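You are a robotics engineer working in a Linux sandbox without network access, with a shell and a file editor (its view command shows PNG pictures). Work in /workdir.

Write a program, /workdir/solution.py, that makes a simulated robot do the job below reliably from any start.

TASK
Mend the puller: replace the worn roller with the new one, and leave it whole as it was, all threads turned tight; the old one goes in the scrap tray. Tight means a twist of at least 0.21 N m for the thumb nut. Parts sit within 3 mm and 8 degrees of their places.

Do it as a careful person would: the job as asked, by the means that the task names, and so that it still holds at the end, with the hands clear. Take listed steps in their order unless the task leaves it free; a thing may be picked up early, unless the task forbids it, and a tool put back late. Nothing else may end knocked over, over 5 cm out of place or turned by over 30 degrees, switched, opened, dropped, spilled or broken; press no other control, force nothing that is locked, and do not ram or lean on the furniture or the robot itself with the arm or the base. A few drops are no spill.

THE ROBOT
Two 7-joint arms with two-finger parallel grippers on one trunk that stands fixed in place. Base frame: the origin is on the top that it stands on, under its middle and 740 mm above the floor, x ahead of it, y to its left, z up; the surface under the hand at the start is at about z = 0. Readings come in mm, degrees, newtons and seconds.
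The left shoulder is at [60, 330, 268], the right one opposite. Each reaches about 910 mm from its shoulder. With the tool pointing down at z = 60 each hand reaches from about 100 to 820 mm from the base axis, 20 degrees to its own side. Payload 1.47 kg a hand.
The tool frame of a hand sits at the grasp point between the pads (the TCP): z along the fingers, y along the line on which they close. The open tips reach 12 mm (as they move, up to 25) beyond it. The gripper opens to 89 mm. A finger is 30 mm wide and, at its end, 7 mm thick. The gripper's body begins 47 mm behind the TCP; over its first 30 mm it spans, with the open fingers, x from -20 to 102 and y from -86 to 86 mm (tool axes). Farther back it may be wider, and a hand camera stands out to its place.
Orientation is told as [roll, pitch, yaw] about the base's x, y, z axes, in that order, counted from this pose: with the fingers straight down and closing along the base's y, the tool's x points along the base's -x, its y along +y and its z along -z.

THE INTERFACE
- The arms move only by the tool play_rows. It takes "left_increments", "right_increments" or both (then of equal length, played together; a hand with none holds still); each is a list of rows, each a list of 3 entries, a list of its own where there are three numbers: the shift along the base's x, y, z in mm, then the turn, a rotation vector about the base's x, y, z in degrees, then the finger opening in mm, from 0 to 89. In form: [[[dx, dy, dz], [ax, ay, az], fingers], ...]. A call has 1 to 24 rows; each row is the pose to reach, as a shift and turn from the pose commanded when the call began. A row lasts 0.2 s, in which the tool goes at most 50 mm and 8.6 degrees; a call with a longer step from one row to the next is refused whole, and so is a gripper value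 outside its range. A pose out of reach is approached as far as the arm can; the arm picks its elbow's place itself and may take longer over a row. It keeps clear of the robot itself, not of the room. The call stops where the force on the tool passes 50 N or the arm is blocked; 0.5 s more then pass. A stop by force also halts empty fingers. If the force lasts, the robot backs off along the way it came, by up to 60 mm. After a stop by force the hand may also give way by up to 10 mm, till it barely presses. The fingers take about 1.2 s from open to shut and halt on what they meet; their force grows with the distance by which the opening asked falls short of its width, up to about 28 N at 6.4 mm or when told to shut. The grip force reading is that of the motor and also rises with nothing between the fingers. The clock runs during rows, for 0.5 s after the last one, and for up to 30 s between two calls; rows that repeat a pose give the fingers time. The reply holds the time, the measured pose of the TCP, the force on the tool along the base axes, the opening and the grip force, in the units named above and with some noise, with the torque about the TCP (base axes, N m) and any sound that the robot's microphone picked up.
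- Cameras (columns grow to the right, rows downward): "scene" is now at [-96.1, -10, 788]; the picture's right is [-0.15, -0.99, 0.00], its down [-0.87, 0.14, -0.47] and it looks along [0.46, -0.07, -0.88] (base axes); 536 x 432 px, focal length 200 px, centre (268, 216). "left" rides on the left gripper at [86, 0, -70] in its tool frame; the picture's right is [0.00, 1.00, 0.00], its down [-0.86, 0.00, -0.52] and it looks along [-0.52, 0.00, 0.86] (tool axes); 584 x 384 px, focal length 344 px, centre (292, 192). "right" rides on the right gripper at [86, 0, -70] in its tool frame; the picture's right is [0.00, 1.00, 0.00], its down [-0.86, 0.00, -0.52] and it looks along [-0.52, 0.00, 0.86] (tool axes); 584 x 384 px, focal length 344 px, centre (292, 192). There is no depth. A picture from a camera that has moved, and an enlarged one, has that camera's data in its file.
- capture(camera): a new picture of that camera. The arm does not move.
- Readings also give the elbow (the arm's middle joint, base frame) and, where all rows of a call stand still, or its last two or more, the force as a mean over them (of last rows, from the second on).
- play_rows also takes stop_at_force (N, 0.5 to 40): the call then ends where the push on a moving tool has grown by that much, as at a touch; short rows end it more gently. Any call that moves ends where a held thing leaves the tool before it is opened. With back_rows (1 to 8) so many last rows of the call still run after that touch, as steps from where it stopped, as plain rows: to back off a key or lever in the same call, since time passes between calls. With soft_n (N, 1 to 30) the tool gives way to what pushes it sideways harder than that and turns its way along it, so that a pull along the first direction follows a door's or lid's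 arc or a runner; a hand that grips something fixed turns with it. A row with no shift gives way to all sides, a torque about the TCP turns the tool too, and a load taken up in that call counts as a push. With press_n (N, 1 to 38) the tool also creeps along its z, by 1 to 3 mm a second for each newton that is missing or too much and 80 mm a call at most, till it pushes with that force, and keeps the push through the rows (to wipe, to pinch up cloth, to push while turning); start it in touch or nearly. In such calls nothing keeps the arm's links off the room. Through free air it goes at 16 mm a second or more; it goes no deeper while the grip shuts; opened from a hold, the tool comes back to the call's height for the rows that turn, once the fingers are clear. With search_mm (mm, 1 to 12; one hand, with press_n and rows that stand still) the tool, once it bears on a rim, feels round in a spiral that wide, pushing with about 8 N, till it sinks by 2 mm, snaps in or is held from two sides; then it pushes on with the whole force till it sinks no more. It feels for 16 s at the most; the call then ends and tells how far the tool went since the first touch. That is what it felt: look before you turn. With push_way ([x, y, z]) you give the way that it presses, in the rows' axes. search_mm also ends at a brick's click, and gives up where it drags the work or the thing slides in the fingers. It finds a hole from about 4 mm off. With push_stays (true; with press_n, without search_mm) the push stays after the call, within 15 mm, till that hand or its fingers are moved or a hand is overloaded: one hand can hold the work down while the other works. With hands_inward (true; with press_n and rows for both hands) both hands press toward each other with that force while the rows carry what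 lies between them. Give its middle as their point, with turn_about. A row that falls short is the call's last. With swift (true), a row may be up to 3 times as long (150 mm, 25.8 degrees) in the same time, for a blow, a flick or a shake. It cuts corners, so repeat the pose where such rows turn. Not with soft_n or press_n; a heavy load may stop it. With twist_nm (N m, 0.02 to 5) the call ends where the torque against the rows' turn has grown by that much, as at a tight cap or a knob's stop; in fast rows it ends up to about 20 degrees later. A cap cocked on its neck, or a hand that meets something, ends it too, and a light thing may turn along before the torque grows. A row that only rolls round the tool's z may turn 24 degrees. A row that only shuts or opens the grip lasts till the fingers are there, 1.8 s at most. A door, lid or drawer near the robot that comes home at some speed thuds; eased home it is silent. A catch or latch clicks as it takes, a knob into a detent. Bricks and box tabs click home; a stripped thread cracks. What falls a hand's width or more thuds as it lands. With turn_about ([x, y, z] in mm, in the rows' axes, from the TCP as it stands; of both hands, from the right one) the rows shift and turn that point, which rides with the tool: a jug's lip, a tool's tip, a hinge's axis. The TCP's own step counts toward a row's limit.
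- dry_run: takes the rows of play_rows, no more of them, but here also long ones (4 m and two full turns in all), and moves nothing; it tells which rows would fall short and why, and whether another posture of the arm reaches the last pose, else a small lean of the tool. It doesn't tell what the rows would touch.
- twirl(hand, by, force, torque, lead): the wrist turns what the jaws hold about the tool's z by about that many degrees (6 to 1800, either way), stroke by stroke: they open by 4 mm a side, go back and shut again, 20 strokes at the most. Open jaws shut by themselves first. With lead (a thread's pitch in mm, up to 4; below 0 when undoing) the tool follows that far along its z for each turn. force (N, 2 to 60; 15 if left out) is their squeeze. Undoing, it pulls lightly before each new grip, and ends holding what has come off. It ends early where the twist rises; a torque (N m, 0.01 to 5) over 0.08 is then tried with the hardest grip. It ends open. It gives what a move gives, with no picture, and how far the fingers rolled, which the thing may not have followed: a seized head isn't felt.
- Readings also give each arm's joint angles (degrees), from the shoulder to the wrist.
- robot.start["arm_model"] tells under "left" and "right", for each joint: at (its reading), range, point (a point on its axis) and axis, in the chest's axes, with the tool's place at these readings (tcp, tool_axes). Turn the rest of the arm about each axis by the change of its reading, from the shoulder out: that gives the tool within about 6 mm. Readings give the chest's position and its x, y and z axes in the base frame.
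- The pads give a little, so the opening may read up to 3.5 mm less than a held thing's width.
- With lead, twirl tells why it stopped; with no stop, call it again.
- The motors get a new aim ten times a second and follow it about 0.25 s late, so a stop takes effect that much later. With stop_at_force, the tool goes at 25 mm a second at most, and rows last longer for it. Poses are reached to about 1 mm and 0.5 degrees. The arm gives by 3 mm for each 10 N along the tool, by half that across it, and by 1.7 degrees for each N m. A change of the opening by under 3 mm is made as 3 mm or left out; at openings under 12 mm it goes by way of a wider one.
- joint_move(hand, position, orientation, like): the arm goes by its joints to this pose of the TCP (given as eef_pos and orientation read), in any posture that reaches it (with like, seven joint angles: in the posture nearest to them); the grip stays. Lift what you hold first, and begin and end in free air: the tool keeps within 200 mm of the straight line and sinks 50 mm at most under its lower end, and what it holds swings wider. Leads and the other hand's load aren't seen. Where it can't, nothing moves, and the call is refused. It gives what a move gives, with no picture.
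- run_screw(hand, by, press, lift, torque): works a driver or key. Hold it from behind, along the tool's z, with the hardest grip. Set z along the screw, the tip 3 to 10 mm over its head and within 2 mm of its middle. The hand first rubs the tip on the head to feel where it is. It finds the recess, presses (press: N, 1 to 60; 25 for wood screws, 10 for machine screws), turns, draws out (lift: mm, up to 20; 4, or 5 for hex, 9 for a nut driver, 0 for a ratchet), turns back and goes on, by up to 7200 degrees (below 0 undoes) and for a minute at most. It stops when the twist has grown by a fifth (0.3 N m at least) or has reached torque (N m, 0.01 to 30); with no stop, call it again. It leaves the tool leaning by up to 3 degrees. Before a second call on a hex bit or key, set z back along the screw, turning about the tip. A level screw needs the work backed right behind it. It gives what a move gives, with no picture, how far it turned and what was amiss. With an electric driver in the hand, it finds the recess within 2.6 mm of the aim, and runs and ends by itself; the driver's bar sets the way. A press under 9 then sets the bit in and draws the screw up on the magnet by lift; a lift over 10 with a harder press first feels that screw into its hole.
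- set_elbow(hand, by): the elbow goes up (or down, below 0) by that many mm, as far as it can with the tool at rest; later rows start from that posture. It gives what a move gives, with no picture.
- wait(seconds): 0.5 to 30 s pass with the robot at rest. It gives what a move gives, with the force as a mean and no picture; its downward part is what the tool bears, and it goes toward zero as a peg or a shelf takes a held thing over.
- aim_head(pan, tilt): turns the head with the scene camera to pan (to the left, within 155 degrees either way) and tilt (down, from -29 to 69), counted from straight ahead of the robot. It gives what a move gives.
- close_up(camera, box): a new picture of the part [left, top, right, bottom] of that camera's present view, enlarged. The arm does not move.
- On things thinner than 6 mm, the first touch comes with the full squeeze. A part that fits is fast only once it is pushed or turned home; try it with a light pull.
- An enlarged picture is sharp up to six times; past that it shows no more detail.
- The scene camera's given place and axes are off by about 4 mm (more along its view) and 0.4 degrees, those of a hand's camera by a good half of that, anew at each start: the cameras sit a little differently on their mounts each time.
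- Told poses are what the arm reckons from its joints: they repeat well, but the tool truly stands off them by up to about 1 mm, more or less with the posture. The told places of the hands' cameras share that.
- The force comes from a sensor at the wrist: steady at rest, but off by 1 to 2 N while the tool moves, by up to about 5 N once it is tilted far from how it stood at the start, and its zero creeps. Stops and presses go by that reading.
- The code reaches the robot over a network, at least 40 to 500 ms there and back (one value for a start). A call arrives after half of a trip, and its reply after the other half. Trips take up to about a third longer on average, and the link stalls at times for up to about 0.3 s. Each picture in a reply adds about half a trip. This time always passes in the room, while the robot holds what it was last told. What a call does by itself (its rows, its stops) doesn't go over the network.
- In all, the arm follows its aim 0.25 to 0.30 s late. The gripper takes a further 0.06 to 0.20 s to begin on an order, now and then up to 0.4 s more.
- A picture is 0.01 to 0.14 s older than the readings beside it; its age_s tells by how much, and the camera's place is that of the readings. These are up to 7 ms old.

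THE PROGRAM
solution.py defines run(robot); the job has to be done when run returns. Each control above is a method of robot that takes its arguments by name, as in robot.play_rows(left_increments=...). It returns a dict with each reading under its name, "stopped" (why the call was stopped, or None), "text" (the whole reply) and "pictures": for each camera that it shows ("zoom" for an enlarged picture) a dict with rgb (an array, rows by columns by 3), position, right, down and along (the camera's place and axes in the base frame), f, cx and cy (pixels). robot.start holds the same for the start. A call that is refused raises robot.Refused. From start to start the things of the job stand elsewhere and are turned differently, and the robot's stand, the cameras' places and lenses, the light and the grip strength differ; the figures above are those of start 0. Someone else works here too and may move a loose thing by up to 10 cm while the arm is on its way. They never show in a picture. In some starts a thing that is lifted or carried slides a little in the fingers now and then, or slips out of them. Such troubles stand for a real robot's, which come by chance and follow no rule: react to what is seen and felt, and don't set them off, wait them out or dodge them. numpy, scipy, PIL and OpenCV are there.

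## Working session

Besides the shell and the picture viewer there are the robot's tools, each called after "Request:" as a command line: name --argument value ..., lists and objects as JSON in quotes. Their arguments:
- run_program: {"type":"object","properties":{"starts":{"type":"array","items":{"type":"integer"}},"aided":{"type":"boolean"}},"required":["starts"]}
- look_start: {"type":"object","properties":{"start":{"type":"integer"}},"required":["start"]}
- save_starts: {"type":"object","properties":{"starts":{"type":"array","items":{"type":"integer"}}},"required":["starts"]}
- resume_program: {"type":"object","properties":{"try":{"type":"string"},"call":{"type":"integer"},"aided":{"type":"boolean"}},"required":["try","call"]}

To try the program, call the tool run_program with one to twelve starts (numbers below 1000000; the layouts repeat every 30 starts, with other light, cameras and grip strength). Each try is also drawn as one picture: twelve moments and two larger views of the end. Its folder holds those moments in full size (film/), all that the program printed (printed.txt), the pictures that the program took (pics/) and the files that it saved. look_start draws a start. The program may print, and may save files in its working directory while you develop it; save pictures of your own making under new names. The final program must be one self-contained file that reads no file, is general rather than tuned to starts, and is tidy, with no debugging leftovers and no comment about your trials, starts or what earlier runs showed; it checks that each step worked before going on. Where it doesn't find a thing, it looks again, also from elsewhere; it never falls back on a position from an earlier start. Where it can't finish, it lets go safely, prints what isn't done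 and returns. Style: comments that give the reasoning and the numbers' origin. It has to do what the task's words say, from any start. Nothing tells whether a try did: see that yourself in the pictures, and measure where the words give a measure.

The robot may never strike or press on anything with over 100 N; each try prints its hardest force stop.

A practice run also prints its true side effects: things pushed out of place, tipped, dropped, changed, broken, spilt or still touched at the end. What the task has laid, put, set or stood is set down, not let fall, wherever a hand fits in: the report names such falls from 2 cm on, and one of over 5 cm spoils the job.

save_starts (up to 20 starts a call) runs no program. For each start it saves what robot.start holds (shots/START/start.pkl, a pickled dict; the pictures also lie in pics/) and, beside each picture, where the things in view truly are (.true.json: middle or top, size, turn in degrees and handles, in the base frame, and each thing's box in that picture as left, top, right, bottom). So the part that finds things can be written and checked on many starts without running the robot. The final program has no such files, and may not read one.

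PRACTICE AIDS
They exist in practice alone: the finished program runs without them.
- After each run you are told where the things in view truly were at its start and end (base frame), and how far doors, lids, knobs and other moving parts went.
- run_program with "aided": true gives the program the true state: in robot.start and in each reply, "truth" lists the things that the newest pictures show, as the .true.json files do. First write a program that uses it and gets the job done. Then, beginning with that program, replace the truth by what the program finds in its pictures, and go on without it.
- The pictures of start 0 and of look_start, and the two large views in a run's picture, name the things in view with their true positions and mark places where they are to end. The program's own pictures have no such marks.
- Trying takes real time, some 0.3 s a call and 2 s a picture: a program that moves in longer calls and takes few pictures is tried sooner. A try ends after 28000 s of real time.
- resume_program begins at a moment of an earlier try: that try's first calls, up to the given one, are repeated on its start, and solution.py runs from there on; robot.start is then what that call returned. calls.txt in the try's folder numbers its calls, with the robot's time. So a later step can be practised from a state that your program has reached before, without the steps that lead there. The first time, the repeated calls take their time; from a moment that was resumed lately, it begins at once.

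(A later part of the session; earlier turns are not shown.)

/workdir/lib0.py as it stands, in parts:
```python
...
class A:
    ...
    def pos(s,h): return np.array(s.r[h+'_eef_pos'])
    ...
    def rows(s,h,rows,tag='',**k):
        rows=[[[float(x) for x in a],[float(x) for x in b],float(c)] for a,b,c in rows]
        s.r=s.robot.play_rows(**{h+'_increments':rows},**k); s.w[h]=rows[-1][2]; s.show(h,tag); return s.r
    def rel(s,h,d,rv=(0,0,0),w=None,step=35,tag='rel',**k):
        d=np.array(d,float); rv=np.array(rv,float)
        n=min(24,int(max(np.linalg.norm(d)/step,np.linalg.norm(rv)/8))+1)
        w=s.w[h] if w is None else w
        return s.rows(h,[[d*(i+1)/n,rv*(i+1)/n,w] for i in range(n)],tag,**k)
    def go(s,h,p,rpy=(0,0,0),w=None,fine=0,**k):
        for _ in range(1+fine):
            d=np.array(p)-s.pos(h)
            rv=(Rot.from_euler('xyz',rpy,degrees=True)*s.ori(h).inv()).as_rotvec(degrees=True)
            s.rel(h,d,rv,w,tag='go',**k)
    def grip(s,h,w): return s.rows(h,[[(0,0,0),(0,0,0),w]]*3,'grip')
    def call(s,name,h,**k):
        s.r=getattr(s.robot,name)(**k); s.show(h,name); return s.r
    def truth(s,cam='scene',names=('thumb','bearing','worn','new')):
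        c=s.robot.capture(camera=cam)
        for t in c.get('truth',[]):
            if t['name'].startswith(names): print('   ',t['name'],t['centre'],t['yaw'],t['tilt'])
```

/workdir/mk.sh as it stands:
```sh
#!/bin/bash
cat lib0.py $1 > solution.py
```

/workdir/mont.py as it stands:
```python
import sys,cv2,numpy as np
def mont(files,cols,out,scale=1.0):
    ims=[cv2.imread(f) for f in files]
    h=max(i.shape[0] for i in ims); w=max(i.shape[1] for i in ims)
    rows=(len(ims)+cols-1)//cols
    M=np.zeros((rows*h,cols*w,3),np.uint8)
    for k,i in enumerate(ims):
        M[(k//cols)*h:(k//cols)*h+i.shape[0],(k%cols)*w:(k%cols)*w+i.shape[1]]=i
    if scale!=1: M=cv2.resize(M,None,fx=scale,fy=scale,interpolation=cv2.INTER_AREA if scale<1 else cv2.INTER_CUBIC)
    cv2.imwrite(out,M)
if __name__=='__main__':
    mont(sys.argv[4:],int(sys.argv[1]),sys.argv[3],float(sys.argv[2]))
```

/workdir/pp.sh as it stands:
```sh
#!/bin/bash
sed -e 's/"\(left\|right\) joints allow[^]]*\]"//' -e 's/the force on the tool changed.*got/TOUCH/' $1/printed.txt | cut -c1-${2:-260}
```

```bash
cd /workdir; ./pp.sh runs/008_start0 200 | grep -v "^go" | grep -v "^    \(new\|thumb\)"; P=runs/008_start0/pics; ls $P/*.png; python3 mont.py 3 1 view/a.png $(ls $P/*.png | head -9);  python3 mont.py 3 1 view/b.png $(ls $P/*.png | tail -n +10)
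```

```text
rel t 490.9 left [329.9, -61.8, 158.5] [-0.1, 0.2, -80.3] F [0.1, 0.5, -0.5] M [-0.1, 0.0, 0.0] w 29.5 27.8 j7 156.5 None []
rel t 494.1 left [329.8, -62.0, 157.7] [-0.2, 0.1, 179.7] F [0.1, 0.4, -0.7] M [-0.07, 0.0, -0.01] w 29.5 27.5 j7 57.4 None []
rel t 497.1 left [329.5, -62.1, 157.8] [-0.3, 0.2, 89.7] F [0.2, 0.6, -0.4] M [-0.1, 0.02, 0.0] w 29.5 27.7 j7 -32.1 None []
rel t 504.7 left [400.2, 270.1, 26.0] [-0.1, -0.1, 90.3] F [-0.2, 0.8, 0.8] M [-0.11, 0.01, 0.0] w 29.5 28.2 j7 -79.5 stopped in row 15 (left hand): TOUCH"]
grip t 506.5 left [400.2, 270.1, 25.9] [-0.1, -0.1, 90.3] F [0.0, 0.6, 0.4] M [-0.11, -0.01, 0.0] w 47.5 0.0 j7 -79.5 None []
rel t 507.3 left [400.1, 269.9, 55.9] [-0.2, -0.1, 90.3] F [0.3, 0.7, 0.3] M [-0.12, 0.02, 0.0] w 47.5 0.1 j7 -79.3 None []
rel t 508.3 left [400.1, 309.7, 56.1] [-0.1, 0.0, 90.3] F [0.1, 0.6, 0.1] M [-0.09, 0.0, 0.0] w 47.5 0.2 j7 -85.6 None []
grip t 510.4 left [400.1, 309.8, 56.0] [-0.1, -0.1, 90.3] F [0.2, 0.4, 0.0] M [-0.08, 0.01, 0.0] w 0.0 23.0 j7 -85.4 None []
rel t 513.3 left [400.3, 309.8, 24.5] [0.0, 0.4, 89.8] F [-0.1, 0.6, 1.0] M [-0.1, -0.01, 0.0] w 0.0 22.8 j7 -88.2 stopped in row 8 (left hand): TOUCH"]
rel t 514.1 left [399.6, 310.7, 44.8] [-0.1, 0.4, 89.8] F [0.0, 0.6, 0.1] M [-0.1, -0.01, -0.01] w 0.0 23.4 j7 -87.5 None []
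grip t 516.0 left [399.8, 309.8, 45.0] [0.4, 0.3, 89.8] F [0.0, 0.5, 0.3] M [-0.09, -0.02, 0.0] w 30.0 0.1 j7 -87.2 None []
rel t 518.5 left [400.2, 310.7, 24.9] [-0.2, -0.1, 89.8] F [0.0, 0.4, 0.8] M [-0.12, -0.01, 0.0] w 30.0 0.0 j7 -87.0 stopped in row 6 (left hand): TOUCH"]
rel t 519.3 left [400.4, 310.3, 45.1] [-0.3, -0.1, 89.9] F [0.2, 0.5, 0.2] M [-0.08, 0.02, -0.01] w 30.0 0.1 j7 -86.3 None []
grip t 520.7 left [400.4, 310.3, 45.0] [-0.2, -0.1, 89.9] F [0.1, 0.6, 0.1] M [-0.1, 0.0, 0.0] w 43.9 0.0 j7 -86.3 None []
rel t 523.8 left [400.1, 309.4, 23.9] [-0.1, -0.1, 90.3] F [0.4, 0.5, 0.4] M [-0.08, 0.03, 0.0] w 43.9 0.1 j7 -86.4 stopped in row 8 (left hand): TOUCH"]
rel t 524.6 left [399.3, 309.5, 44.0] [-0.2, -0.1, 90.3] F [0.2, 0.6, 0.2] M [-0.1, 0.02, -0.01] w 43.9 0.1 j7 -85.6 None []
grip t 526.2 left [399.6, 309.5, 44.0] [-0.2, -0.1, 90.3] F [0.1, 0.5, 0.2] M [-0.09, 0.0, -0.01] w 60.0 0.0 j7 -85.7 None []
rel t 529.6 left [400.3, 310.6, 21.3] [0.3, -0.2, 89.8] F [0.1, 0.7, 0.9] M [-0.1, 0.0, 0.0] w 60.0 0.1 j7 -87.1 stopped in row 10 (left hand): TOUCH"]
rel t 530.5 left [400.3, 310.5, 41.6] [0.2, -0.2, 89.9] F [0.2, 0.6, 0.5] M [-0.1, 0.01, 0.0] w 60.0 0.1 j7 -86.3 None []
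grip t 532.3 left [400.3, 310.5, 41.5] [0.3, -0.2, 89.9] F [0.1, 0.5, 0.3] M [-0.09, 0.0, 0.0] w 88.8 0.1 j7 -86.3 None []
rel t 537.6 left [400.2, 309.7, 12.3] [-0.1, 0.4, 89.9] F [0.1, 0.5, 0.7] M [-0.09, 0.01, 0.0] w 88.8 0.1 j7 -88.7 stopped in row 20 (left hand): TOUCH"]
rel t 538.6 left [399.1, 309.7, 32.2] [-0.1, 0.4, 89.9] F [0.3, 0.5, 0.4] M [-0.08, 0.02, -0.01] w 88.8 0.0 j7 -87.7 None []
rel t 540.2 left [399.5, 310.2, 172.5] [-0.1, 0.4, 89.8] F [0.0, 0.5, 0.2] M [-0.09, -0.02, 0.0] w 47.5 0.0 j7 -85.6 None []
grip t 549.4 left [329.4, 10.2, 110.7] [-0.1, 0.0, 89.7] F [0.1, 1.0, 0.3] M [-0.2, 0.02, 0.0] w 30.0 27.6 j7 -40.1 None []
rel t 553.7 left [329.9, 9.8, 145.2] [-0.1, 0.0, 89.7] F [0.1, 0.4, -1.0] M [-0.08, 0.0, 0.0] w 30.0 27.5 j7 -41.3 None []
    bearing bridge [330.0, 10.0, 124.0] -90.0 0
    worn roller [330.0, 33.0, 52.0] -90.0 0
rel t 560.3 left [200.0, 129.5, 26.5] [-0.1, 0.0, 90.2] F [-0.5, 1.0, 3.4] M [-0.06, 0.07, 0.02] w 30.0 27.3 j7 -43.8 stopped in row 13 (left hand): TOUCH"]
grip t 561.9 left [199.9, 129.5, 26.4] [-0.1, 0.0, 90.2] F [0.2, 0.5, 0.4] M [-0.09, 0.02, 0.0] w 48.4 0.2 j7 -43.8 None []
    bearing bridge [200.0, 129.0, 5.0] -90.0 0
    worn roller [330.0, 33.0, 52.0] -90.0 0
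rel t 563.4 left [199.9, 129.5, 156.5] [-0.2, 0.1, 89.7] F [0.2, 0.5, 0.2] M [-0.1, 0.01, 0.01] w 60.4 0.0 j7 -44.6 None []
grip t 568.3 left [329.8, 33.0, 75.0] [-0.2, 0.2, 90.2] F [0.5, 0.3, 0.5] M [-0.07, 0.05, -0.01] w 43.2 27.8 j7 -41.2 None []
rel t 573.8 left [330.1, 32.9, 121.9] [-0.2, 0.2, 90.2] F [0.1, 0.4, -1.1] M [-0.08, 0.01, 0.0] w 43.2 26.9 j7 -43.3 None []
rel t 579.3 left [329.8, 32.7, 167.6] [-0.2, 0.2, 90.2] F [0.0, 0.4, -1.0] M [-0.08, 0.0, 0.0] w 43.2 27.2 j7 -44.3 None []
rel t 581.1 left [329.6, 32.5, 176.9] [-0.2, 0.2, 90.2] F [0.0, 0.4, -1.1] M [-0.07, -0.02, 0.0] w 43.2 27.5 j7 -44.5 None []
    bearing bridge [200.0, 129.0, 5.0] -90.0 0
    worn roller [330.0, 33.0, 154.0] -90.0 0
rel t 589.1 left [360.5, -260.3, 57.1] [0.0, -0.1, 89.6] F [0.3, 0.2, 0.5] M [-0.13, 0.0, 0.0] w 43.2 26.9 j7 -12.6 stopped in row 14 (left hand): TOUCH"]
grip t 590.8 left [359.4, -260.2, 56.9] [0.0, -0.1, 89.6] F [0.1, 0.5, 0.2] M [-0.1, 0.0, 0.0] w 59.5 0.0 j7 -12.5 None []
rel t 592.2 left [359.9, -259.1, 176.6] [0.1, -0.2, 89.6] F [0.2, 0.5, -0.5] M [-0.08, 0.03, 0.0] w 59.5 0.0 j7 -15.4 None []
    bearing bridge [200.0, 129.0, 5.0] -90.0 0
    worn roller [360.0, -260.0, 34.0] -91.0 0
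runs/008_start0/pics/115_left.png
runs/008_start0/pics/117_left.png
runs/008_start0/pics/120_left.png
runs/008_start0/pics/122_left.png
runs/008_start0/pics/127_left.png
runs/008_start0/pics/129_left.png
runs/008_start0/pics/131_left.png
runs/008_start0/pics/134_left.png
runs/008_start0/pics/139_left.png
runs/008_start0/pics/145_left.png
runs/008_start0/pics/147_left.png
runs/008_start0/pics/149_left.png
runs/008_start0/pics/150_zoom.png
runs/008_start0/pics/152_left.png
runs/008_start0/pics/153_zoom.png
runs/008_start0/pics/155_left.png
runs/008_start0/pics/156_zoom.png
```

View /workdir/view/a.png

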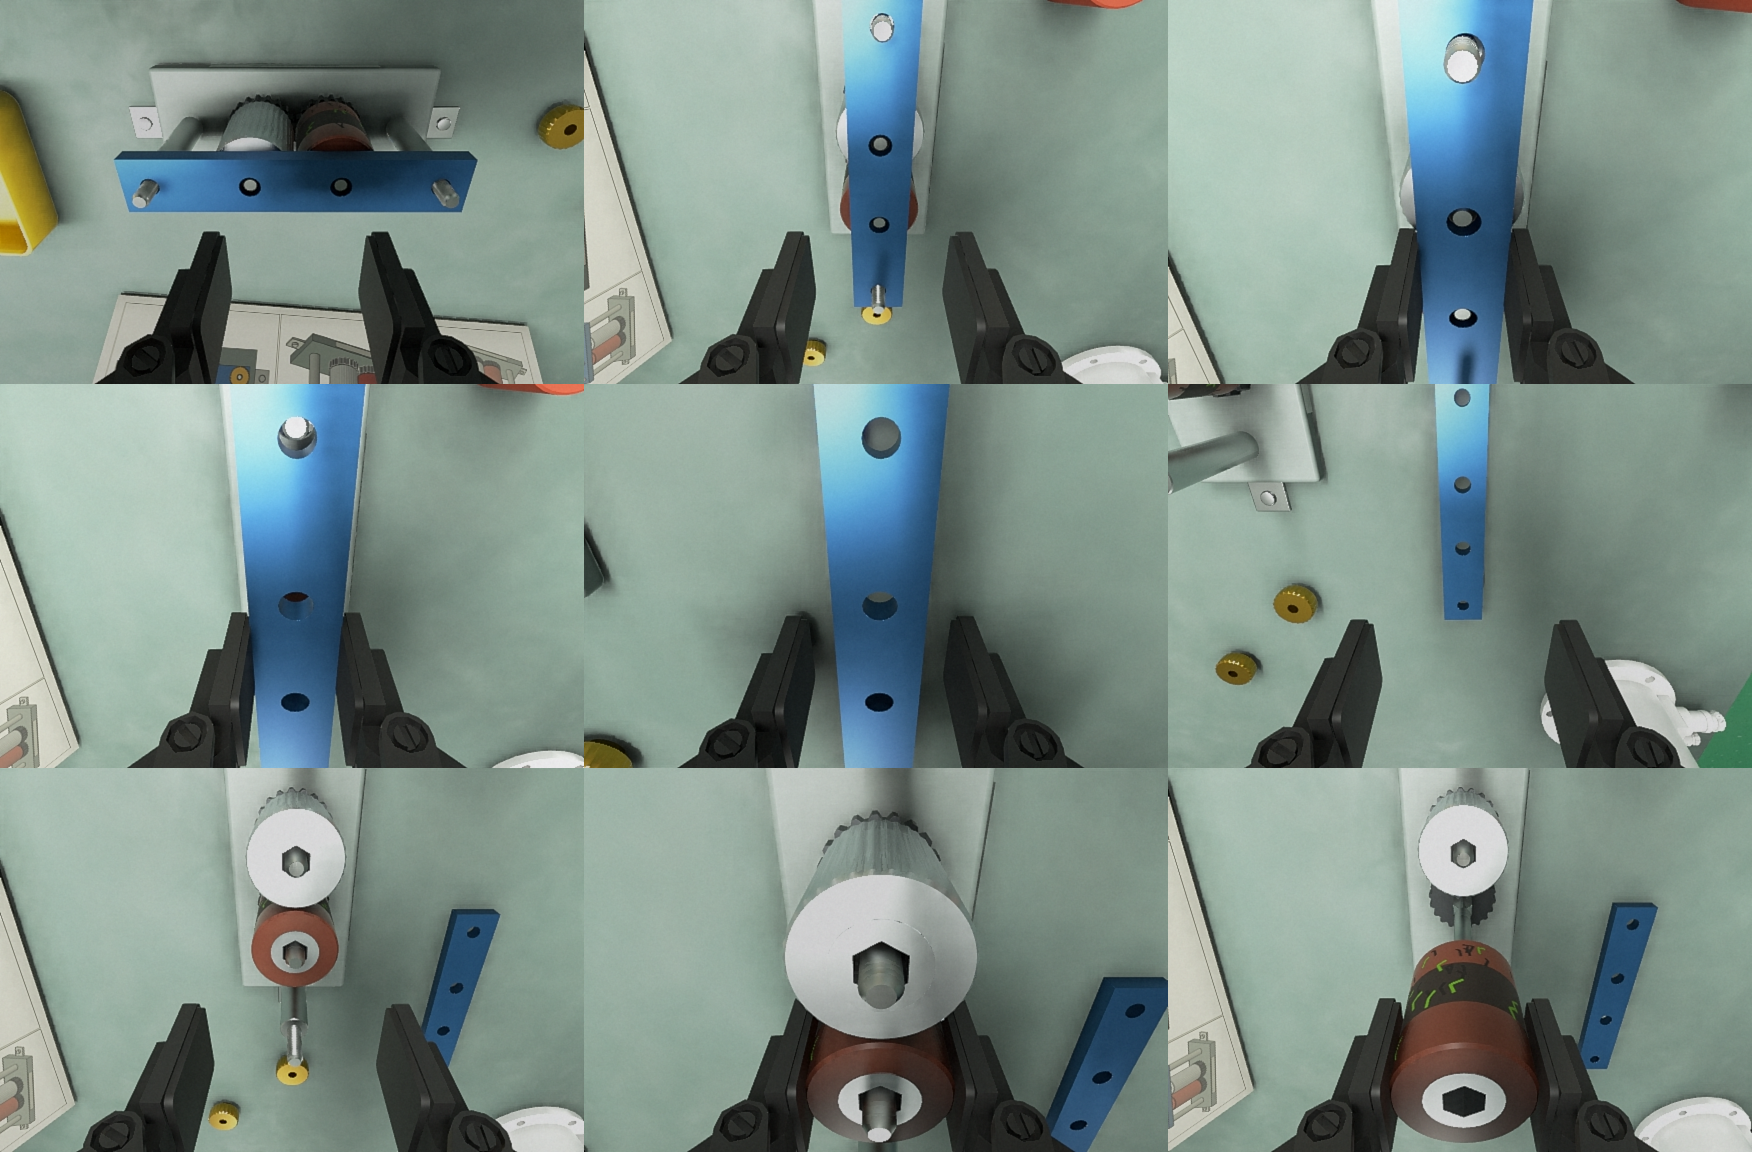

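View /workdir/view/b.png

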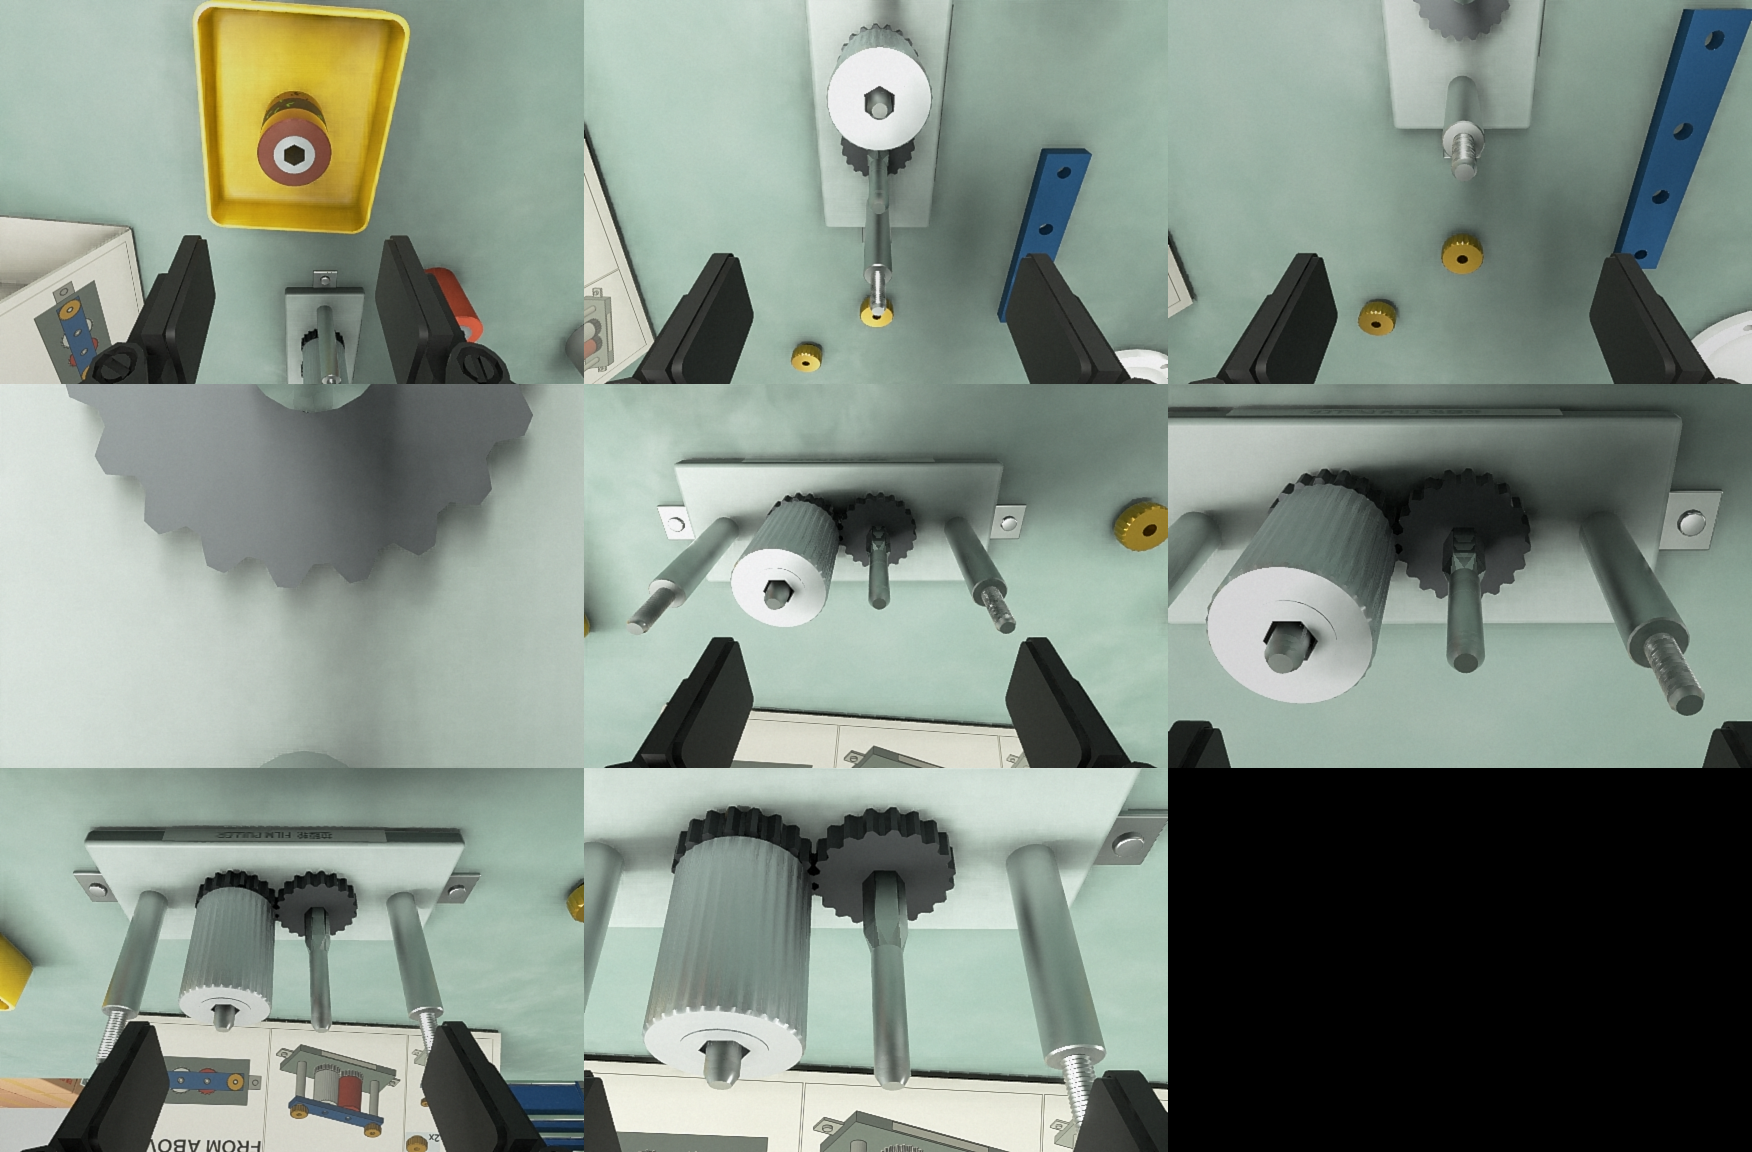

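```bash
cd /workdir; tail -2 runs/008_start0/calls.txt; cat > e6.py <<'E'
def run(robot):
    a=A(robot); h='left'
    a.go(h,[290,20,170],(0,0,0))
    a.go(h,[221,-89,170],(0,0,115),w=70)
    a.go(h,[221,-89,110],(0,0,115))
    robot.close_up(camera=h,box=[192,100,392,300])
    a.go(h,[221,-89,62],(0,0,115))
    a.grip(h,0)
    robot.close_up(camera=h,box=[192,150,392,384])
    a.rel(h,(0,0,115))
    a.go(h,[330,33,177],(0,0,90+20))
    a.truth(h)
    a.go(h,[330,34.5,160],(0,0,90+20))
    a.rel(h,(0,0,-40),step=2,stop_at_force=6)
    a.rel(h,(0,0,-40),step=2,stop_at_force=6)
    a.truth(h)
    a.rel(h,(0,0,3))
    a.go(h,[330,33,a.pos(h)[2]],(0,0,90+8))
    a.rel(h,(0,0,-30),step=2,stop_at_force=6)
    a.truth(h)
    a.rel(h,(0,0,3))
    a.go(h,[330,33,a.pos(h)[2]],(0,0,90))
    a.rel(h,(0,0,-30),step=2,stop_at_force=6)
    a.truth(h)
    a.rel(h,(0,0,0),(0,0,10),twist_nm=0.15)
    a.rel(h,(0,0,0),(0,0,-20),twist_nm=0.15)
    a.go(h,[330,33,a.pos(h)[2]],(0,0,90))
    a.grip(h,60)
    a.rel(h,(0,0,80))
    a.truth(h)
    a.go(h,[200,129,160],(0,0,90),w=48)
    a.go(h,[200,129,27],(0,0,90))
    a.grip(h,0)
    a.rel(h,(0,0,125))
    a.go(h,[330,10,152],(0,0,90))
    a.truth(h)
    a.go(h,[331,10,135],(0,0,90))
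    a.rel(h,(0,0,-30),step=1.5,stop_at_force=6)
    a.truth(h)
    a.grip(h,48)
    a.rel(h,(0,0,50))
    a.truth(h)
    a.go(h,[400,270,160],(0,0,90))
    a.go(h,[400,270,27],(0,0,90))
    a.grip(h,0)
    a.rel(h,(0,0,130))
    a.go(h,[330,82,157],(0,0,90))
    a.rel(h,(0,0,0),(0,0,150))
    a.go(h,[330,82,138],(0,0,240))
    a.truth(h)
    a.rel(h,(0,0,-15),step=1,stop_at_force=4)
    a.truth(h)
E
./mk.sh e6.py
```

```text
133 601.2 s capture
134 601.3 s close_up
```

Request:
resume_program --try "008_start0" --call 134 --aided true

```text
start 0: the program ran to its end; ended at 672 s after 50 calls; force stops 0; side effects: puller nut is still touched; picture: runs/009_start0/film.png
truly, at the start (base frame, mm): knurled roller middle [330.0, -13.0, 52.0], turned -90.0 degrees; new roller middle [221.0, -89.0, 30.0], turned -5.0 degrees; bearing bridge middle [330.0, 10.0, 89.0], turned -90.0 degrees; thumb nut middle [330.0, 82.0, 102.0], turned -90.0 degrees; thumb nut middle [330.0, -62.0, 102.0], turned -90.0 degrees; worn roller middle [330.0, 33.0, 52.0], turned -90.0 degrees; scrap tray top [360.0, -260.0, 4.0], turned -94.0 degrees; film puller leaflet middle [624.0, 37.0, 133.0], turned -96.0 degrees; scrap tray middle [360.0, -260.0, 20.0], turned -94.0 degrees
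truly, at the end (base frame, mm): knurled roller middle [330.0, -13.0, 52.0], turned -90.0 degrees; new roller middle [330.0, 33.0, 52.0], turned -30.0 degrees; bearing bridge middle [331.0, 11.0, 89.0], turned -90.0 degrees; thumb nut middle [330.0, 200.0, 8.0], turned 89.0 degrees; thumb nut middle [330.0, 82.0, 109.0], turned 54.0 degrees; worn roller middle [360.0, -260.0, 34.0], turned -91.0 degrees; scrap tray top [360.0, -260.0, 4.0], turned -94.0 degrees; film puller leaflet middle [624.0, 37.0, 133.0], turned -96.0 degrees; scrap tray middle [360.0, -260.0, 20.0], turned -94.0 degrees
0.0]"]
    new roller [330.0, 33.0, 52.0] -30.0 0
    bearing bridge [331.0, 11.0, 89.0] -90.0 0
    thumb nut [330.0, 200.0, 8.0] 89.0 0
    thumb nut [400.0, 270.0, 8.0] -96.0 0
    worn roller [360.0, -260.0, 34.0] -91.0 0
go t 656.1 left [400.0, 271.1, 159.6] [0.2, 0.2, 89.9] F [0.0, 0.6, 0.1] M [-0.1, 0.0, 0.0] w 48.4 0.0 j7 -82.7 None ["left joints allow a turn about the tool's z of: [100.0, -300.0]"]
go t 657.6 left [400.4, 269.1, 26.2] [0.0, 0.2, 89.9] F [0.3, 0.7, 0.3] M [-0.12, 0.03, -0.01] w 48.4 0.0 j7 -79.9 None ["left joints allow a turn about the tool's z of: [90.0, -250.0]"]
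grip t 659.6 left [400.2, 269.2, 26.3] [-0.1, 0.2, 89.9] F [0.0, 0.7, 0.2] M [-0.13, 0.02, 0.0] w 29.5 28.4 j7 -79.9 None ["left joints allow a turn about the tool's z of: [90.0, -250.0]"]
rel t 661.0 left [399.6, 269.5, 156.8] [-0.1, 0.2, 89.9] F [0.4, 0.5, -0.7] M [-0.1, 0.05, 0.0] w 29.5 28.0 j7 -82.3 None ["left joints allow a turn about the tool's z of: [100.0, -300.0]"]
go t 662.8 left [330.8, 81.4, 156.5] [-0.1, -0.1, 90.1] F [0.3, 0.6, -0.7] M [-0.12, 0.04, 0.0] w 29.5 27.3 j7 -54.6 None ["left joints allow a turn about the tool's z of: [130.0, -270.0]"]
rel t 667.3 left [330.4, 81.6, 156.3] [-0.1, -0.3, -120.1] F [0.2, 0.7, -0.5] M [-0.12, 0.03, 0.01] w 29.5 28.5 j7 85.4 None ["left joints allow a turn about the tool's z of: [280.0, -120.0]"]
go t 668.1 left [329.8, 82.1, 138.8] [-0.1, 0.2, -120.1] F [0.2, 0.6, -0.7] M [-0.11, 0.03, 0.0] w 29.5 28.1 j7 86.8 None ["left joints allow a turn about the tool's z of: [270.0, -120.0]"]
    new roller [330.0, 33.0, 52.0] -30.0 0
    bearing bridge [331.0, 11.0, 89.0] -90.0 0
    thumb nut [330.0, 200.0, 8.0] 89.0 0
    thumb nut [330.0, 82.0, 120.0] 54.0 0
    worn roller [360.0, -260.0, 34.0] -91.0 0
rel t 671.4 left [330.2, 82.5, 127.7] [-0.1, 0.2, -120.1] F [-0.9, 1.7, 0.3] M [-0.1, 0.03, 0.0] w 29.5 27.7 j7 87.4 stopped in row 13 (left hand): the force on the tool changed by as much as was asked; the commanded pose now lies on the row's line, as far along as the tool got ["left joints allow a turn about the tool's z of: [270.0, -120.0]", "stopped in row 13 (left hand): the force on the tool changed by as much as was asked; the commanded pose now lies on the row's line, as far along as the tool got"]
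    new roller [330.0, 33.0, 52.0] -30.0 0
    bearing bridge [331.0, 11.0, 89.0] -90.0 0
    thumb nut [330.0, 200.0, 8.0] 89.0 0
    thumb nut [330.0, 82.0, 109.0] 54.0 0
    worn roller [360.0, -260.0, 34.0] -91.0 0
```

```bash
cd /workdir; ./pp.sh runs/009_start0 200 | grep -v "^go" | grep -v "^    \(worn\)"; P=runs/009_start0/pics; ls $P/*.png; python3 mont.py 3 1 view/a.png $(ls $P/*.png | head -12)
```

```text
grip t 610.3 left [221.1, -89.1, 61.1] [-0.1, 0.1, 115.2] F [0.4, 0.3, 0.3] M [-0.08, 0.03, 0.01] w 43.2 27.1 j7 17.3 None []
rel t 611.9 left [221.6, -89.3, 177.3] [-0.1, 0.1, 115.2] F [0.3, 0.5, -1.2] M [-0.08, 0.03, 0.0] w 43.2 27.4 j7 3.8 None []
    new roller [330.0, 34.0, 145.0] -10.0 0
    bearing bridge [200.0, 129.0, 5.0] -90.0 0
    thumb nut [330.0, 200.0, 8.0] 89.0 0
    thumb nut [400.0, 270.0, 8.0] -96.0 0
rel t 619.5 left [329.8, 33.8, 121.2] [0.2, 0.4, 109.6] F [-0.8, -2.1, 0.8] M [-0.19, 0.03, 0.0] w 43.2 27.3 j7 -26.0 None []
rel t 622.3 left [330.4, 32.8, 104.3] [0.4, 0.8, 109.6] F [-0.9, -2.9, 0.8] M [-0.26, 0.06, 0.0] w 43.2 27.1 j7 -25.0 stopped in row 11 (left hand): TOUCH"]
    new roller [330.0, 33.0, 73.0] -11.0 1
    bearing bridge [200.0, 129.0, 5.0] -90.0 0
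    thumb nut [330.0, 200.0, 8.0] 89.0 0
    thumb nut [400.0, 270.0, 8.0] -96.0 0
rel t 623.3 left [330.1, 33.6, 107.0] [0.3, 0.6, 109.6] F [0.4, -3.0, -2.1] M [-0.31, -0.02, 0.0] w 43.2 27.6 j7 -25.1 None []
rel t 625.9 left [330.4, 32.2, 102.9] [0.3, 0.0, 98.0] F [-0.6, -1.9, 0.8] M [-0.27, 0.04, -0.02] w 43.2 27.5 j7 -35.5 stopped in row 5 (left hand): TOUCH"]
    new roller [330.0, 33.0, 72.0] -23.0 1
    bearing bridge [200.0, 129.0, 5.0] -90.0 0
    thumb nut [330.0, 200.0, 8.0] 89.0 0
    thumb nut [400.0, 270.0, 8.0] -96.0 0
rel t 626.8 left [330.0, 32.8, 104.8] [0.1, 0.1, 97.9] F [0.7, -4.0, -2.8] M [-0.37, -0.04, 0.0] w 43.2 27.2 j7 -35.7 None []
rel t 630.2 left [329.7, 32.6, 91.1] [-0.2, 0.0, 90.3] F [1.0, -4.9, -4.0] M [-0.32, -0.08, 0.02] w 43.2 27.3 j7 -41.4 stopped in row 10 (left hand): TOUCH"]
    new roller [330.0, 33.0, 60.0] -30.0 1
    bearing bridge [200.0, 129.0, 5.0] -90.0 0
    thumb nut [330.0, 200.0, 8.0] 89.0 0
    thumb nut [400.0, 270.0, 8.0] -96.0 0
rel t 631.4 left [329.7, 32.7, 90.2] [-0.2, -0.2, 94.1] F [0.3, 0.1, -1.2] M [-0.1, -0.01, 0.0] w 43.6 27.3 j7 -37.4 stopped in row 2 (left hand): the torque grew by the amount asked; the commanded po
rel t 632.5 left [330.1, 33.5, 90.8] [-0.1, -0.7, 87.0] F [0.7, 4.0, 0.1] M [0.08, -0.03, 0.0] w 43.6 28.1 j7 -44.0 stopped in row 3 (left hand): the torque grew by the amount asked; the commanded pos
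grip t 635.4 left [329.8, 34.1, 90.6] [0.0, -0.3, 89.7] F [0.0, 0.5, 0.3] M [-0.09, -0.01, 0.01] w 60.0 0.0 j7 -42.2 None []
rel t 636.6 left [329.5, 32.2, 171.1] [0.0, 0.3, 90.2] F [0.1, 0.5, 0.3] M [-0.09, 0.01, 0.01] w 60.0 0.1 j7 -47.5 None []
    new roller [330.0, 33.0, 52.0] -30.0 0
    bearing bridge [200.0, 129.0, 5.0] -90.0 0
    thumb nut [330.0, 200.0, 8.0] 89.0 0
    thumb nut [400.0, 270.0, 8.0] -96.0 0
grip t 641.6 left [200.6, 128.9, 27.1] [-0.1, -0.3, 89.9] F [-0.2, 1.4, 1.3] M [-0.31, 0.1, -0.04] w 30.0 27.7 j7 -51.1 None []
rel t 643.0 left [200.1, 128.9, 151.8] [0.0, -0.2, 90.0] F [0.1, 0.5, -1.0] M [-0.11, 0.01, 0.0] w 30.0 28.0 j7 -52.4 None []
    new roller [330.0, 33.0, 52.0] -30.0 0
    bearing bridge [331.0, 10.0, 130.0] -90.0 0
    thumb nut [330.0, 200.0, 8.0] 89.0 0
    thumb nut [400.0, 270.0, 8.0] -96.0 0
rel t 650.5 left [330.7, 10.3, 111.1] [0.3, -0.1, 90.0] F [0.2, 0.2, 0.2] M [-0.18, 0.03, 0.0] w 30.0 28.0 j7 -39.8 stopped in row 21 (left hand): TOUCH"]
    new roller [330.0, 33.0, 52.0] -30.0 0
    bearing bridge [331.0, 11.0, 89.0] -90.0 0
    thumb nut [330.0, 200.0, 8.0] 89.0 0
    thumb nut [400.0, 270.0, 8.0] -96.0 0
grip t 652.6 left [330.8, 10.3, 111.1] [0.3, -0.1, 90.0] F [0.4, 0.6, 0.1] M [-0.11, 0.05, 0.0] w 48.4 0.1 j7 -39.8 None []
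rel t 653.7 left [329.8, 10.0, 161.9] [0.2, -0.1, 90.0] F [0.2, 0.7, 0.2] M [-0.13, 0.02, 0.0] w 48.4 0.1 j7 -43.3 None []
    new roller [330.0, 33.0, 52.0] -30.0 0
    bearing bridge [331.0, 11.0, 89.0] -90.0 0
    thumb nut [330.0, 200.0, 8.0] 89.0 0
    thumb nut [400.0, 270.0, 8.0] -96.0 0
grip t 659.6 left [400.2, 269.2, 26.3] [-0.1, 0.2, 89.9] F [0.0, 0.7, 0.2] M [-0.13, 0.02, 0.0] w 29.5 28.4 j7 -79.9 None []
rel t 661.0 left [399.6, 269.5, 156.8] [-0.1, 0.2, 89.9] F [0.4, 0.5, -0.7] M [-0.1, 0.05, 0.0] w 29.5 28.0 j7 -82.3 None []
rel t 667.3 left [330.4, 81.6, 156.3] [-0.1, -0.3, -120.1] F [0.2, 0.7, -0.5] M [-0.12, 0.03, 0.01] w 29.5 28.5 j7 85.4 None []
    new roller [330.0, 33.0, 52.0] -30.0 0
    bearing bridge [331.0, 11.0, 89.0] -90.0 0
    thumb nut [330.0, 200.0, 8.0] 89.0 0
    thumb nut [330.0, 82.0, 120.0] 54.0 0
rel t 671.4 left [330.2, 82.5, 127.7] [-0.1, 0.2, -120.1] F [-0.9, 1.7, 0.3] M [-0.1, 0.03, 0.0] w 29.5 27.7 j7 87.4 stopped in row 13 (left hand): TOUCH"]
    new roller [330.0, 33.0, 52.0] -30.0 0
    bearing bridge [331.0, 11.0, 89.0] -90.0 0
    thumb nut [330.0, 200.0, 8.0] 89.0 0
    thumb nut [330.0, 82.0, 109.0] 54.0 0
runs/009_start0/pics/158_zoom.png
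runs/009_start0/pics/162_zoom.png
runs/009_start0/pics/165_zoom.png
runs/009_start0/pics/168_left.png
runs/009_start0/pics/173_left.png
runs/009_start0/pics/177_left.png
runs/009_start0/pics/181_left.png
runs/009_start0/pics/187_left.png
runs/009_start0/pics/193_left.png
runs/009_start0/pics/196_left.png
runs/009_start0/pics/200_left.png
runs/009_start0/pics/208_left.png
runs/009_start0/pics/210_left.png
```

```bash
cd /workdir; tail -2 runs/009_start0/calls.txt; cat > e7.py <<'E'
import time
def run(robot):
    a=A(robot); h='left'; a.w[h]=0
    Z=(0,0,0)
    try:
        print(robot.dry_run(left_increments=[[[0,0,-0.1*i],[0,0,-24*i],0] for i in range(1,5)])['text'])
        a.rows(h,[[(0,0,-0.08*i),(0,0,-23.9*i),0] for i in range(1,2)],'tryz')
    except robot.Refused as e: print('refused',e)
    a.rows(h,[[(0,0,-1),Z,0]]*2,'press')
    for k in range(12):
        t0=time.time()
        r=a.rows(h,[[Z,(0,0,-23.9*i),0] for i in range(1,10)],'turn',twist_nm=0.1)
        if r['stopped']: break
        if k<2: a.truth(h,('thumb',))
        a.rows(h,[[Z,Z,40]]+[[Z,(0,0,23.9*i),40] for i in range(1,10)]+[[(0,0,-0.75),(0,0,23.9*9),40],[(0,0,-0.75),(0,0,23.9*9),0]],'back')
        print(time.time()-t0)
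    a.truth(h,('thumb',))
    for k in range(12):
        r=a.rows(h,[[Z,(0,0,-2),0]]*2,'tight')
        if abs(r[h+'_moment'][2])>0.3: break
    a.call('wait',h,seconds=2)
    a.truth(h,('thumb','bear'))
E
./mk.sh e7.py
```

```text
183 671.4 s play_rows
184 671.4 s capture
```

Request:
resume_program --try "009_start0" --call 183 --aided true

```text
start 0: the program ran to its end; ended at 755 s after 39 calls; force stops 0; side effects: puller nut is still touched; picture: runs/010_start0/film.png
truly, at the start (base frame, mm): knurled roller middle [330.0, -13.0, 52.0], turned -90.0 degrees; new roller middle [221.0, -89.0, 30.0], turned -5.0 degrees; bearing bridge middle [330.0, 10.0, 89.0], turned -90.0 degrees; thumb nut middle [330.0, 82.0, 102.0], turned -90.0 degrees; thumb nut middle [330.0, -62.0, 102.0], turned -90.0 degrees; worn roller middle [330.0, 33.0, 52.0], turned -90.0 degrees; scrap tray top [360.0, -260.0, 4.0], turned -94.0 degrees; film puller leaflet middle [624.0, 37.0, 133.0], turned -96.0 degrees; scrap tray middle [360.0, -260.0, 20.0], turned -94.0 degrees
truly, at the end (base frame, mm): knurled roller middle [330.0, -13.0, 52.0], turned -90.0 degrees; new roller middle [330.0, 33.0, 52.0], turned -30.0 degrees; bearing bridge middle [331.0, 11.0, 89.0], turned -90.0 degrees; thumb nut middle [330.0, 200.0, 8.0], turned 89.0 degrees; thumb nut middle [330.0, 82.0, 102.0], turned 57.0 degrees; worn roller middle [360.0, -260.0, 34.0], turned -91.0 degrees; scrap tray top [360.0, -260.0, 4.0], turned -94.0 degrees; film puller leaflet middle [624.0, 37.0, 133.0], turned -96.0 degrees; scrap tray middle [360.0, -260.0, 20.0], turned -94.0 degrees
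.1, 12.0] F [2.6, -0.8, 0.2] M [-0.07, 0.02, 0.01] w 29.5 28.0 j7 -129.1 None ["left joints allow a turn about the tool's z of: [50.0, -340.0]"]
tight t 741.6 left [330.7, 82.1, 119.4] [0.2, 0.1, 10.2] F [2.7, -0.7, 0.1] M [-0.03, 0.01, 0.06] w 29.5 28.2 j7 -130.8 None ["left joints allow a turn about the tool's z of: [40.0, -350.0]"]
tight t 742.6 left [330.6, 82.1, 119.4] [0.2, 0.0, 8.3] F [2.8, -1.2, 0.3] M [-0.03, 0.04, 0.0] w 29.5 28.0 j7 -132.5 None ["left joints allow a turn about the tool's z of: [40.0, -350.0]"]
tight t 743.8 left [330.2, 82.0, 119.4] [0.1, -0.1, 6.3] F [2.8, -1.0, 0.5] M [-0.12, 0.05, 0.0] w 29.2 27.9 j7 -134.4 None ["left joints allow a turn about the tool's z of: [40.0, -350.0]"]
tight t 744.9 left [329.7, 81.9, 119.5] [0.1, 0.1, 4.1] F [3.1, -0.7, 0.4] M [-0.04, 0.0, -0.01] w 29.2 28.0 j7 -136.7 None ["left joints allow a turn about the tool's z of: [40.0, -350.0]"]
tight t 745.9 left [329.4, 81.8, 119.4] [0.1, 0.1, 2.1] F [0.7, 0.8, 0.9] M [-0.14, 0.0, 0.04] w 28.8 28.2 j7 -138.7 None ["left joints allow a turn about the tool's z of: [40.0, -350.0]"]
tight t 746.9 left [329.4, 81.9, 119.4] [0.1, 0.1, 0.2] F [0.1, 0.5, 0.7] M [-0.08, 0.0, 0.03] w 28.8 27.8 j7 -140.5 None ["left joints allow a turn about the tool's z of: [30.0, -360.0]"]
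tight t 748.0 left [329.4, 81.9, 119.4] [0.1, 0.1, -2.1] F [0.1, 0.7, 0.9] M [0.0, 0.02, -0.07] w 28.3 28.1 j7 -142.8 None ["left joints allow a turn about the tool's z of: [30.0, -360.0]"]
tight t 749.0 left [329.4, 81.9, 119.4] [0.1, 0.1, -3.6] F [0.4, 0.7, 0.3] M [-0.08, -0.03, 0.08] w 28.1 27.6 j7 -144.3 None ["left joints allow a turn about the tool's z of: [30.0, -360.0]"]
tight t 750.0 left [329.5, 81.9, 119.4] [0.1, 0.1, -5.5] F [0.2, 0.9, 0.8] M [-0.03, -0.02, 0.17] w 28.1 28.0 j7 -146.2 None ["left joints allow a turn about the tool's z of: [30.0, -360.0]"]
tight t 751.0 left [329.5, 81.9, 119.4] [0.1, 0.1, -7.5] F [0.1, 0.5, 0.5] M [-0.09, -0.02, 0.16] w 27.6 28.2 j7 -148.1 None ["left joints allow a turn about the tool's z of: [30.0, -360.0]"]
tight t 752.0 left [329.5, 81.9, 119.4] [0.0, 0.1, -9.5] F [0.0, 0.3, 0.8] M [-0.04, 0.05, 0.27] w 27.6 28.0 j7 -150.1 None ["left joints allow a turn about the tool's z of: [20.0, -360.0]"]
wait t 754.6 left [329.5, 81.9, 119.4] [0.1, 0.2, -9.9] F [0.5, 0.8, 0.5] M [-0.28, 0.13, 0.04] w 27.6 28.3 j7 -150.5 None []
    bearing bridge [331.0, 11.0, 89.0] -90.0 0
    thumb nut [330.0, 200.0, 8.0] 89.0 0
    thumb nut [330.0, 82.0, 102.0] 57.0 0
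```

```bash
cd /workdir; ./pp.sh runs/010_start0 250 
```

```text
every row is in reach
tryz t 672.3 left [330.5, 82.2, 127.9] [-0.1, 0.2, -143.9] F [0.2, 0.6, -0.2] M [-0.11, 0.01, 0.03] w 29.5 27.8 j7 65.7 None []
press t 673.3 left [330.5, 82.2, 127.9] [-0.1, 0.2, -143.8] F [-1.0, 1.6, 3.0] M [-0.1, 0.04, -0.01] w 29.5 27.9 j7 65.8 None []
turn t 676.5 left [329.3, 81.9, 127.1] [-0.1, 0.3, 1.0] F [-2.6, 0.4, 2.2] M [-0.09, 0.01, 0.03] w 29.5 27.6 j7 -140.6 None []
    thumb nut [330.0, 200.0, 8.0] 89.0 0
    thumb nut [330.0, 82.0, 109.0] 175.0 0
back t 680.8 left [330.2, 82.3, 126.5] [0.0, 0.0, -143.7] F [0.3, 0.0, 0.4] M [-0.1, 0.04, 0.01] w 29.5 28.1 j7 65.8 None []
11.050130367279053
turn t 684.0 left [329.5, 82.2, 125.6] [0.1, 0.1, 0.9] F [-2.6, 0.8, 1.6] M [-0.12, -0.02, 0.03] w 29.5 28.9 j7 -140.3 None []
    thumb nut [330.0, 200.0, 8.0] 89.0 0
    thumb nut [330.0, 82.0, 108.0] -40.0 0
back t 688.4 left [330.2, 82.3, 125.7] [0.1, 0.0, -143.7] F [0.2, 0.7, 0.7] M [-0.07, 0.02, 0.01] w 29.2 28.0 j7 65.9 None []
9.682720184326172
turn t 691.6 left [330.2, 82.1, 124.9] [0.1, 0.3, 1.3] F [0.4, 0.1, 0.3] M [-0.1, 0.03, 0.01] w 28.8 27.6 j7 -140.2 None []
back t 695.8 left [330.3, 82.4, 124.4] [0.1, 0.2, -143.9] F [-0.3, 2.1, 0.5] M [-0.09, 0.06, 0.01] w 28.1 28.2 j7 66.2 None []
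8.888821363449097
turn t 698.2 left [329.5, 81.9, 123.6] [0.2, 0.3, 1.0] F [-2.4, 0.4, 0.2] M [-0.1, -0.03, 0.02] w 28.1 27.7 j7 -140.1 None []
back t 702.2 left [330.2, 82.2, 124.3] [-0.2, -0.1, -143.5] F [-0.2, 1.2, 0.8] M [-0.1, 0.04, 0.03] w 29.2 28.0 j7 66.7 None []
8.092329263687134
turn t 704.6 left [329.5, 81.9, 123.6] [-0.1, 0.1, 0.8] F [-2.8, 1.2, 1.9] M [-0.17, 0.01, 0.03] w 29.2 27.9 j7 -140.5 None []
back t 709.0 left [330.4, 82.3, 122.7] [0.0, -0.1, -143.6] F [-0.8, 2.1, 0.2] M [-0.11, 0.07, 0.01] w 29.5 27.8 j7 66.7 None []
8.340102672576904
turn t 711.8 left [329.3, 82.0, 122.0] [0.1, 0.0, 0.9] F [-2.5, 0.3, 0.4] M [-0.11, -0.02, 0.01] w 29.5 28.5 j7 -140.2 None []
back t 715.8 left [330.2, 82.1, 122.5] [-0.2, 0.2, -143.9] F [-0.7, 1.9, 0.4] M [-0.11, 0.06, 0.01] w 29.5 27.7 j7 66.9 None []
8.288113117218018
turn t 718.6 left [329.2, 82.0, 121.7] [-0.2, 0.3, 1.0] F [-3.0, 1.2, 2.2] M [-0.14, 0.01, 0.03] w 29.5 27.9 j7 -140.5 None []
back t 722.8 left [330.3, 82.3, 121.4] [0.0, -0.1, -143.6] F [0.2, 1.0, 0.6] M [-0.12, 0.04, -0.02] w 28.3 27.8 j7 67.7 None []
8.354312896728516
turn t 725.7 left [329.4, 82.0, 121.0] [-0.1, 0.1, 0.9] F [-2.8, 1.2, 2.1] M [-0.14, -0.01, 0.03] w 28.1 27.8 j7 -140.1 None []
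back t 729.9 left [330.3, 82.2, 121.2] [0.0, -0.1, -143.7] F [-0.6, 1.6, 0.7] M [-0.06, 0.0, 0.0] w 28.8 27.9 j7 66.8 None []
9.374128341674805
turn t 732.3 left [329.3, 82.0, 120.2] [0.1, 0.2, 1.0] F [-2.9, 1.3, 2.2] M [-0.13, 0.02, 0.03] w 28.8 27.4 j7 -140.0 None []
back t 736.5 left [330.5, 82.4, 120.1] [0.2, 0.0, -143.8] F [0.1, 0.7, 0.7] M [-0.12, -0.01, 0.02] w 29.5 27.7 j7 67.6 None []
8.300596714019775
turn t 739.4 left [330.7, 82.2, 119.4] [0.1, 0.2, 14.1] F [2.8, -0.8, 0.3] M [-0.02, 0.0, -0.03] w 29.5 27.6 j7 -127.1 stopped in row 9 (left hand): the torque grew by the amount asked; the commanded pose is now the measured one [, 'stopped in row 9 
    thumb nut [330.0, 200.0, 8.0] 89.0 0
    thumb nut [330.0, 82.0, 102.0] 67.0 0
tight t 740.6 left [330.7, 82.1, 119.4] [0.1, 0.1, 12.0] F [2.6, -0.8, 0.2] M [-0.07, 0.02, 0.01] w 29.5 28.0 j7 -129.1 None []
tight t 741.6 left [330.7, 82.1, 119.4] [0.2, 0.1, 10.2] F [2.7, -0.7, 0.1] M [-0.03, 0.01, 0.06] w 29.5 28.2 j7 -130.8 None []
tight t 742.6 left [330.6, 82.1, 119.4] [0.2, 0.0, 8.3] F [2.8, -1.2, 0.3] M [-0.03, 0.04, 0.0] w 29.5 28.0 j7 -132.5 None []
tight t 743.8 left [330.2, 82.0, 119.4] [0.1, -0.1, 6.3] F [2.8, -1.0, 0.5] M [-0.12, 0.05, 0.0] w 29.2 27.9 j7 -134.4 None []
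tight t 744.9 left [329.7, 81.9, 119.5] [0.1, 0.1, 4.1] F [3.1, -0.7, 0.4] M [-0.04, 0.0, -0.01] w 29.2 28.0 j7 -136.7 None []
tight t 745.9 left [329.4, 81.8, 119.4] [0.1, 0.1, 2.1] F [0.7, 0.8, 0.9] M [-0.14, 0.0, 0.04] w 28.8 28.2 j7 -138.7 None []
tight t 746.9 left [329.4, 81.9, 119.4] [0.1, 0.1, 0.2] F [0.1, 0.5, 0.7] M [-0.08, 0.0, 0.03] w 28.8 27.8 j7 -140.5 None []
tight t 748.0 left [329.4, 81.9, 119.4] [0.1, 0.1, -2.1] F [0.1, 0.7, 0.9] M [0.0, 0.02, -0.07] w 28.3 28.1 j7 -142.8 None []
tight t 749.0 left [329.4, 81.9, 119.4] [0.1, 0.1, -3.6] F [0.4, 0.7, 0.3] M [-0.08, -0.03, 0.08] w 28.1 27.6 j7 -144.3 None []
tight t 750.0 left [329.5, 81.9, 119.4] [0.1, 0.1, -5.5] F [0.2, 0.9, 0.8] M [-0.03, -0.02, 0.17] w 28.1 28.0 j7 -146.2 None []
tight t 751.0 left [329.5, 81.9, 119.4] [0.1, 0.1, -7.5] F [0.1, 0.5, 0.5] M [-0.09, -0.02, 0.16] w 27.6 28.2 j7 -148.1 None []
tight t 752.0 left [329.5, 81.9, 119.4] [0.0, 0.1, -9.5] F [0.0, 0.3, 0.8] M [-0.04, 0.05, 0.27] w 27.6 28.0 j7 -150.1 None []
wait t 754.6 left [329.5, 81.9, 119.4] [0.1, 0.2, -9.9] F [0.5, 0.8, 0.5] M [-0.28, 0.13, 0.04] w 27.6 28.3 j7 -150.5 None []
    bearing bridge [331.0, 11.0, 89.0] -90.0 0
    thumb nut [330.0, 200.0, 8.0] 89.0 0
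    thumb nut [330.0, 82.0, 102.0] 57.0 0
```

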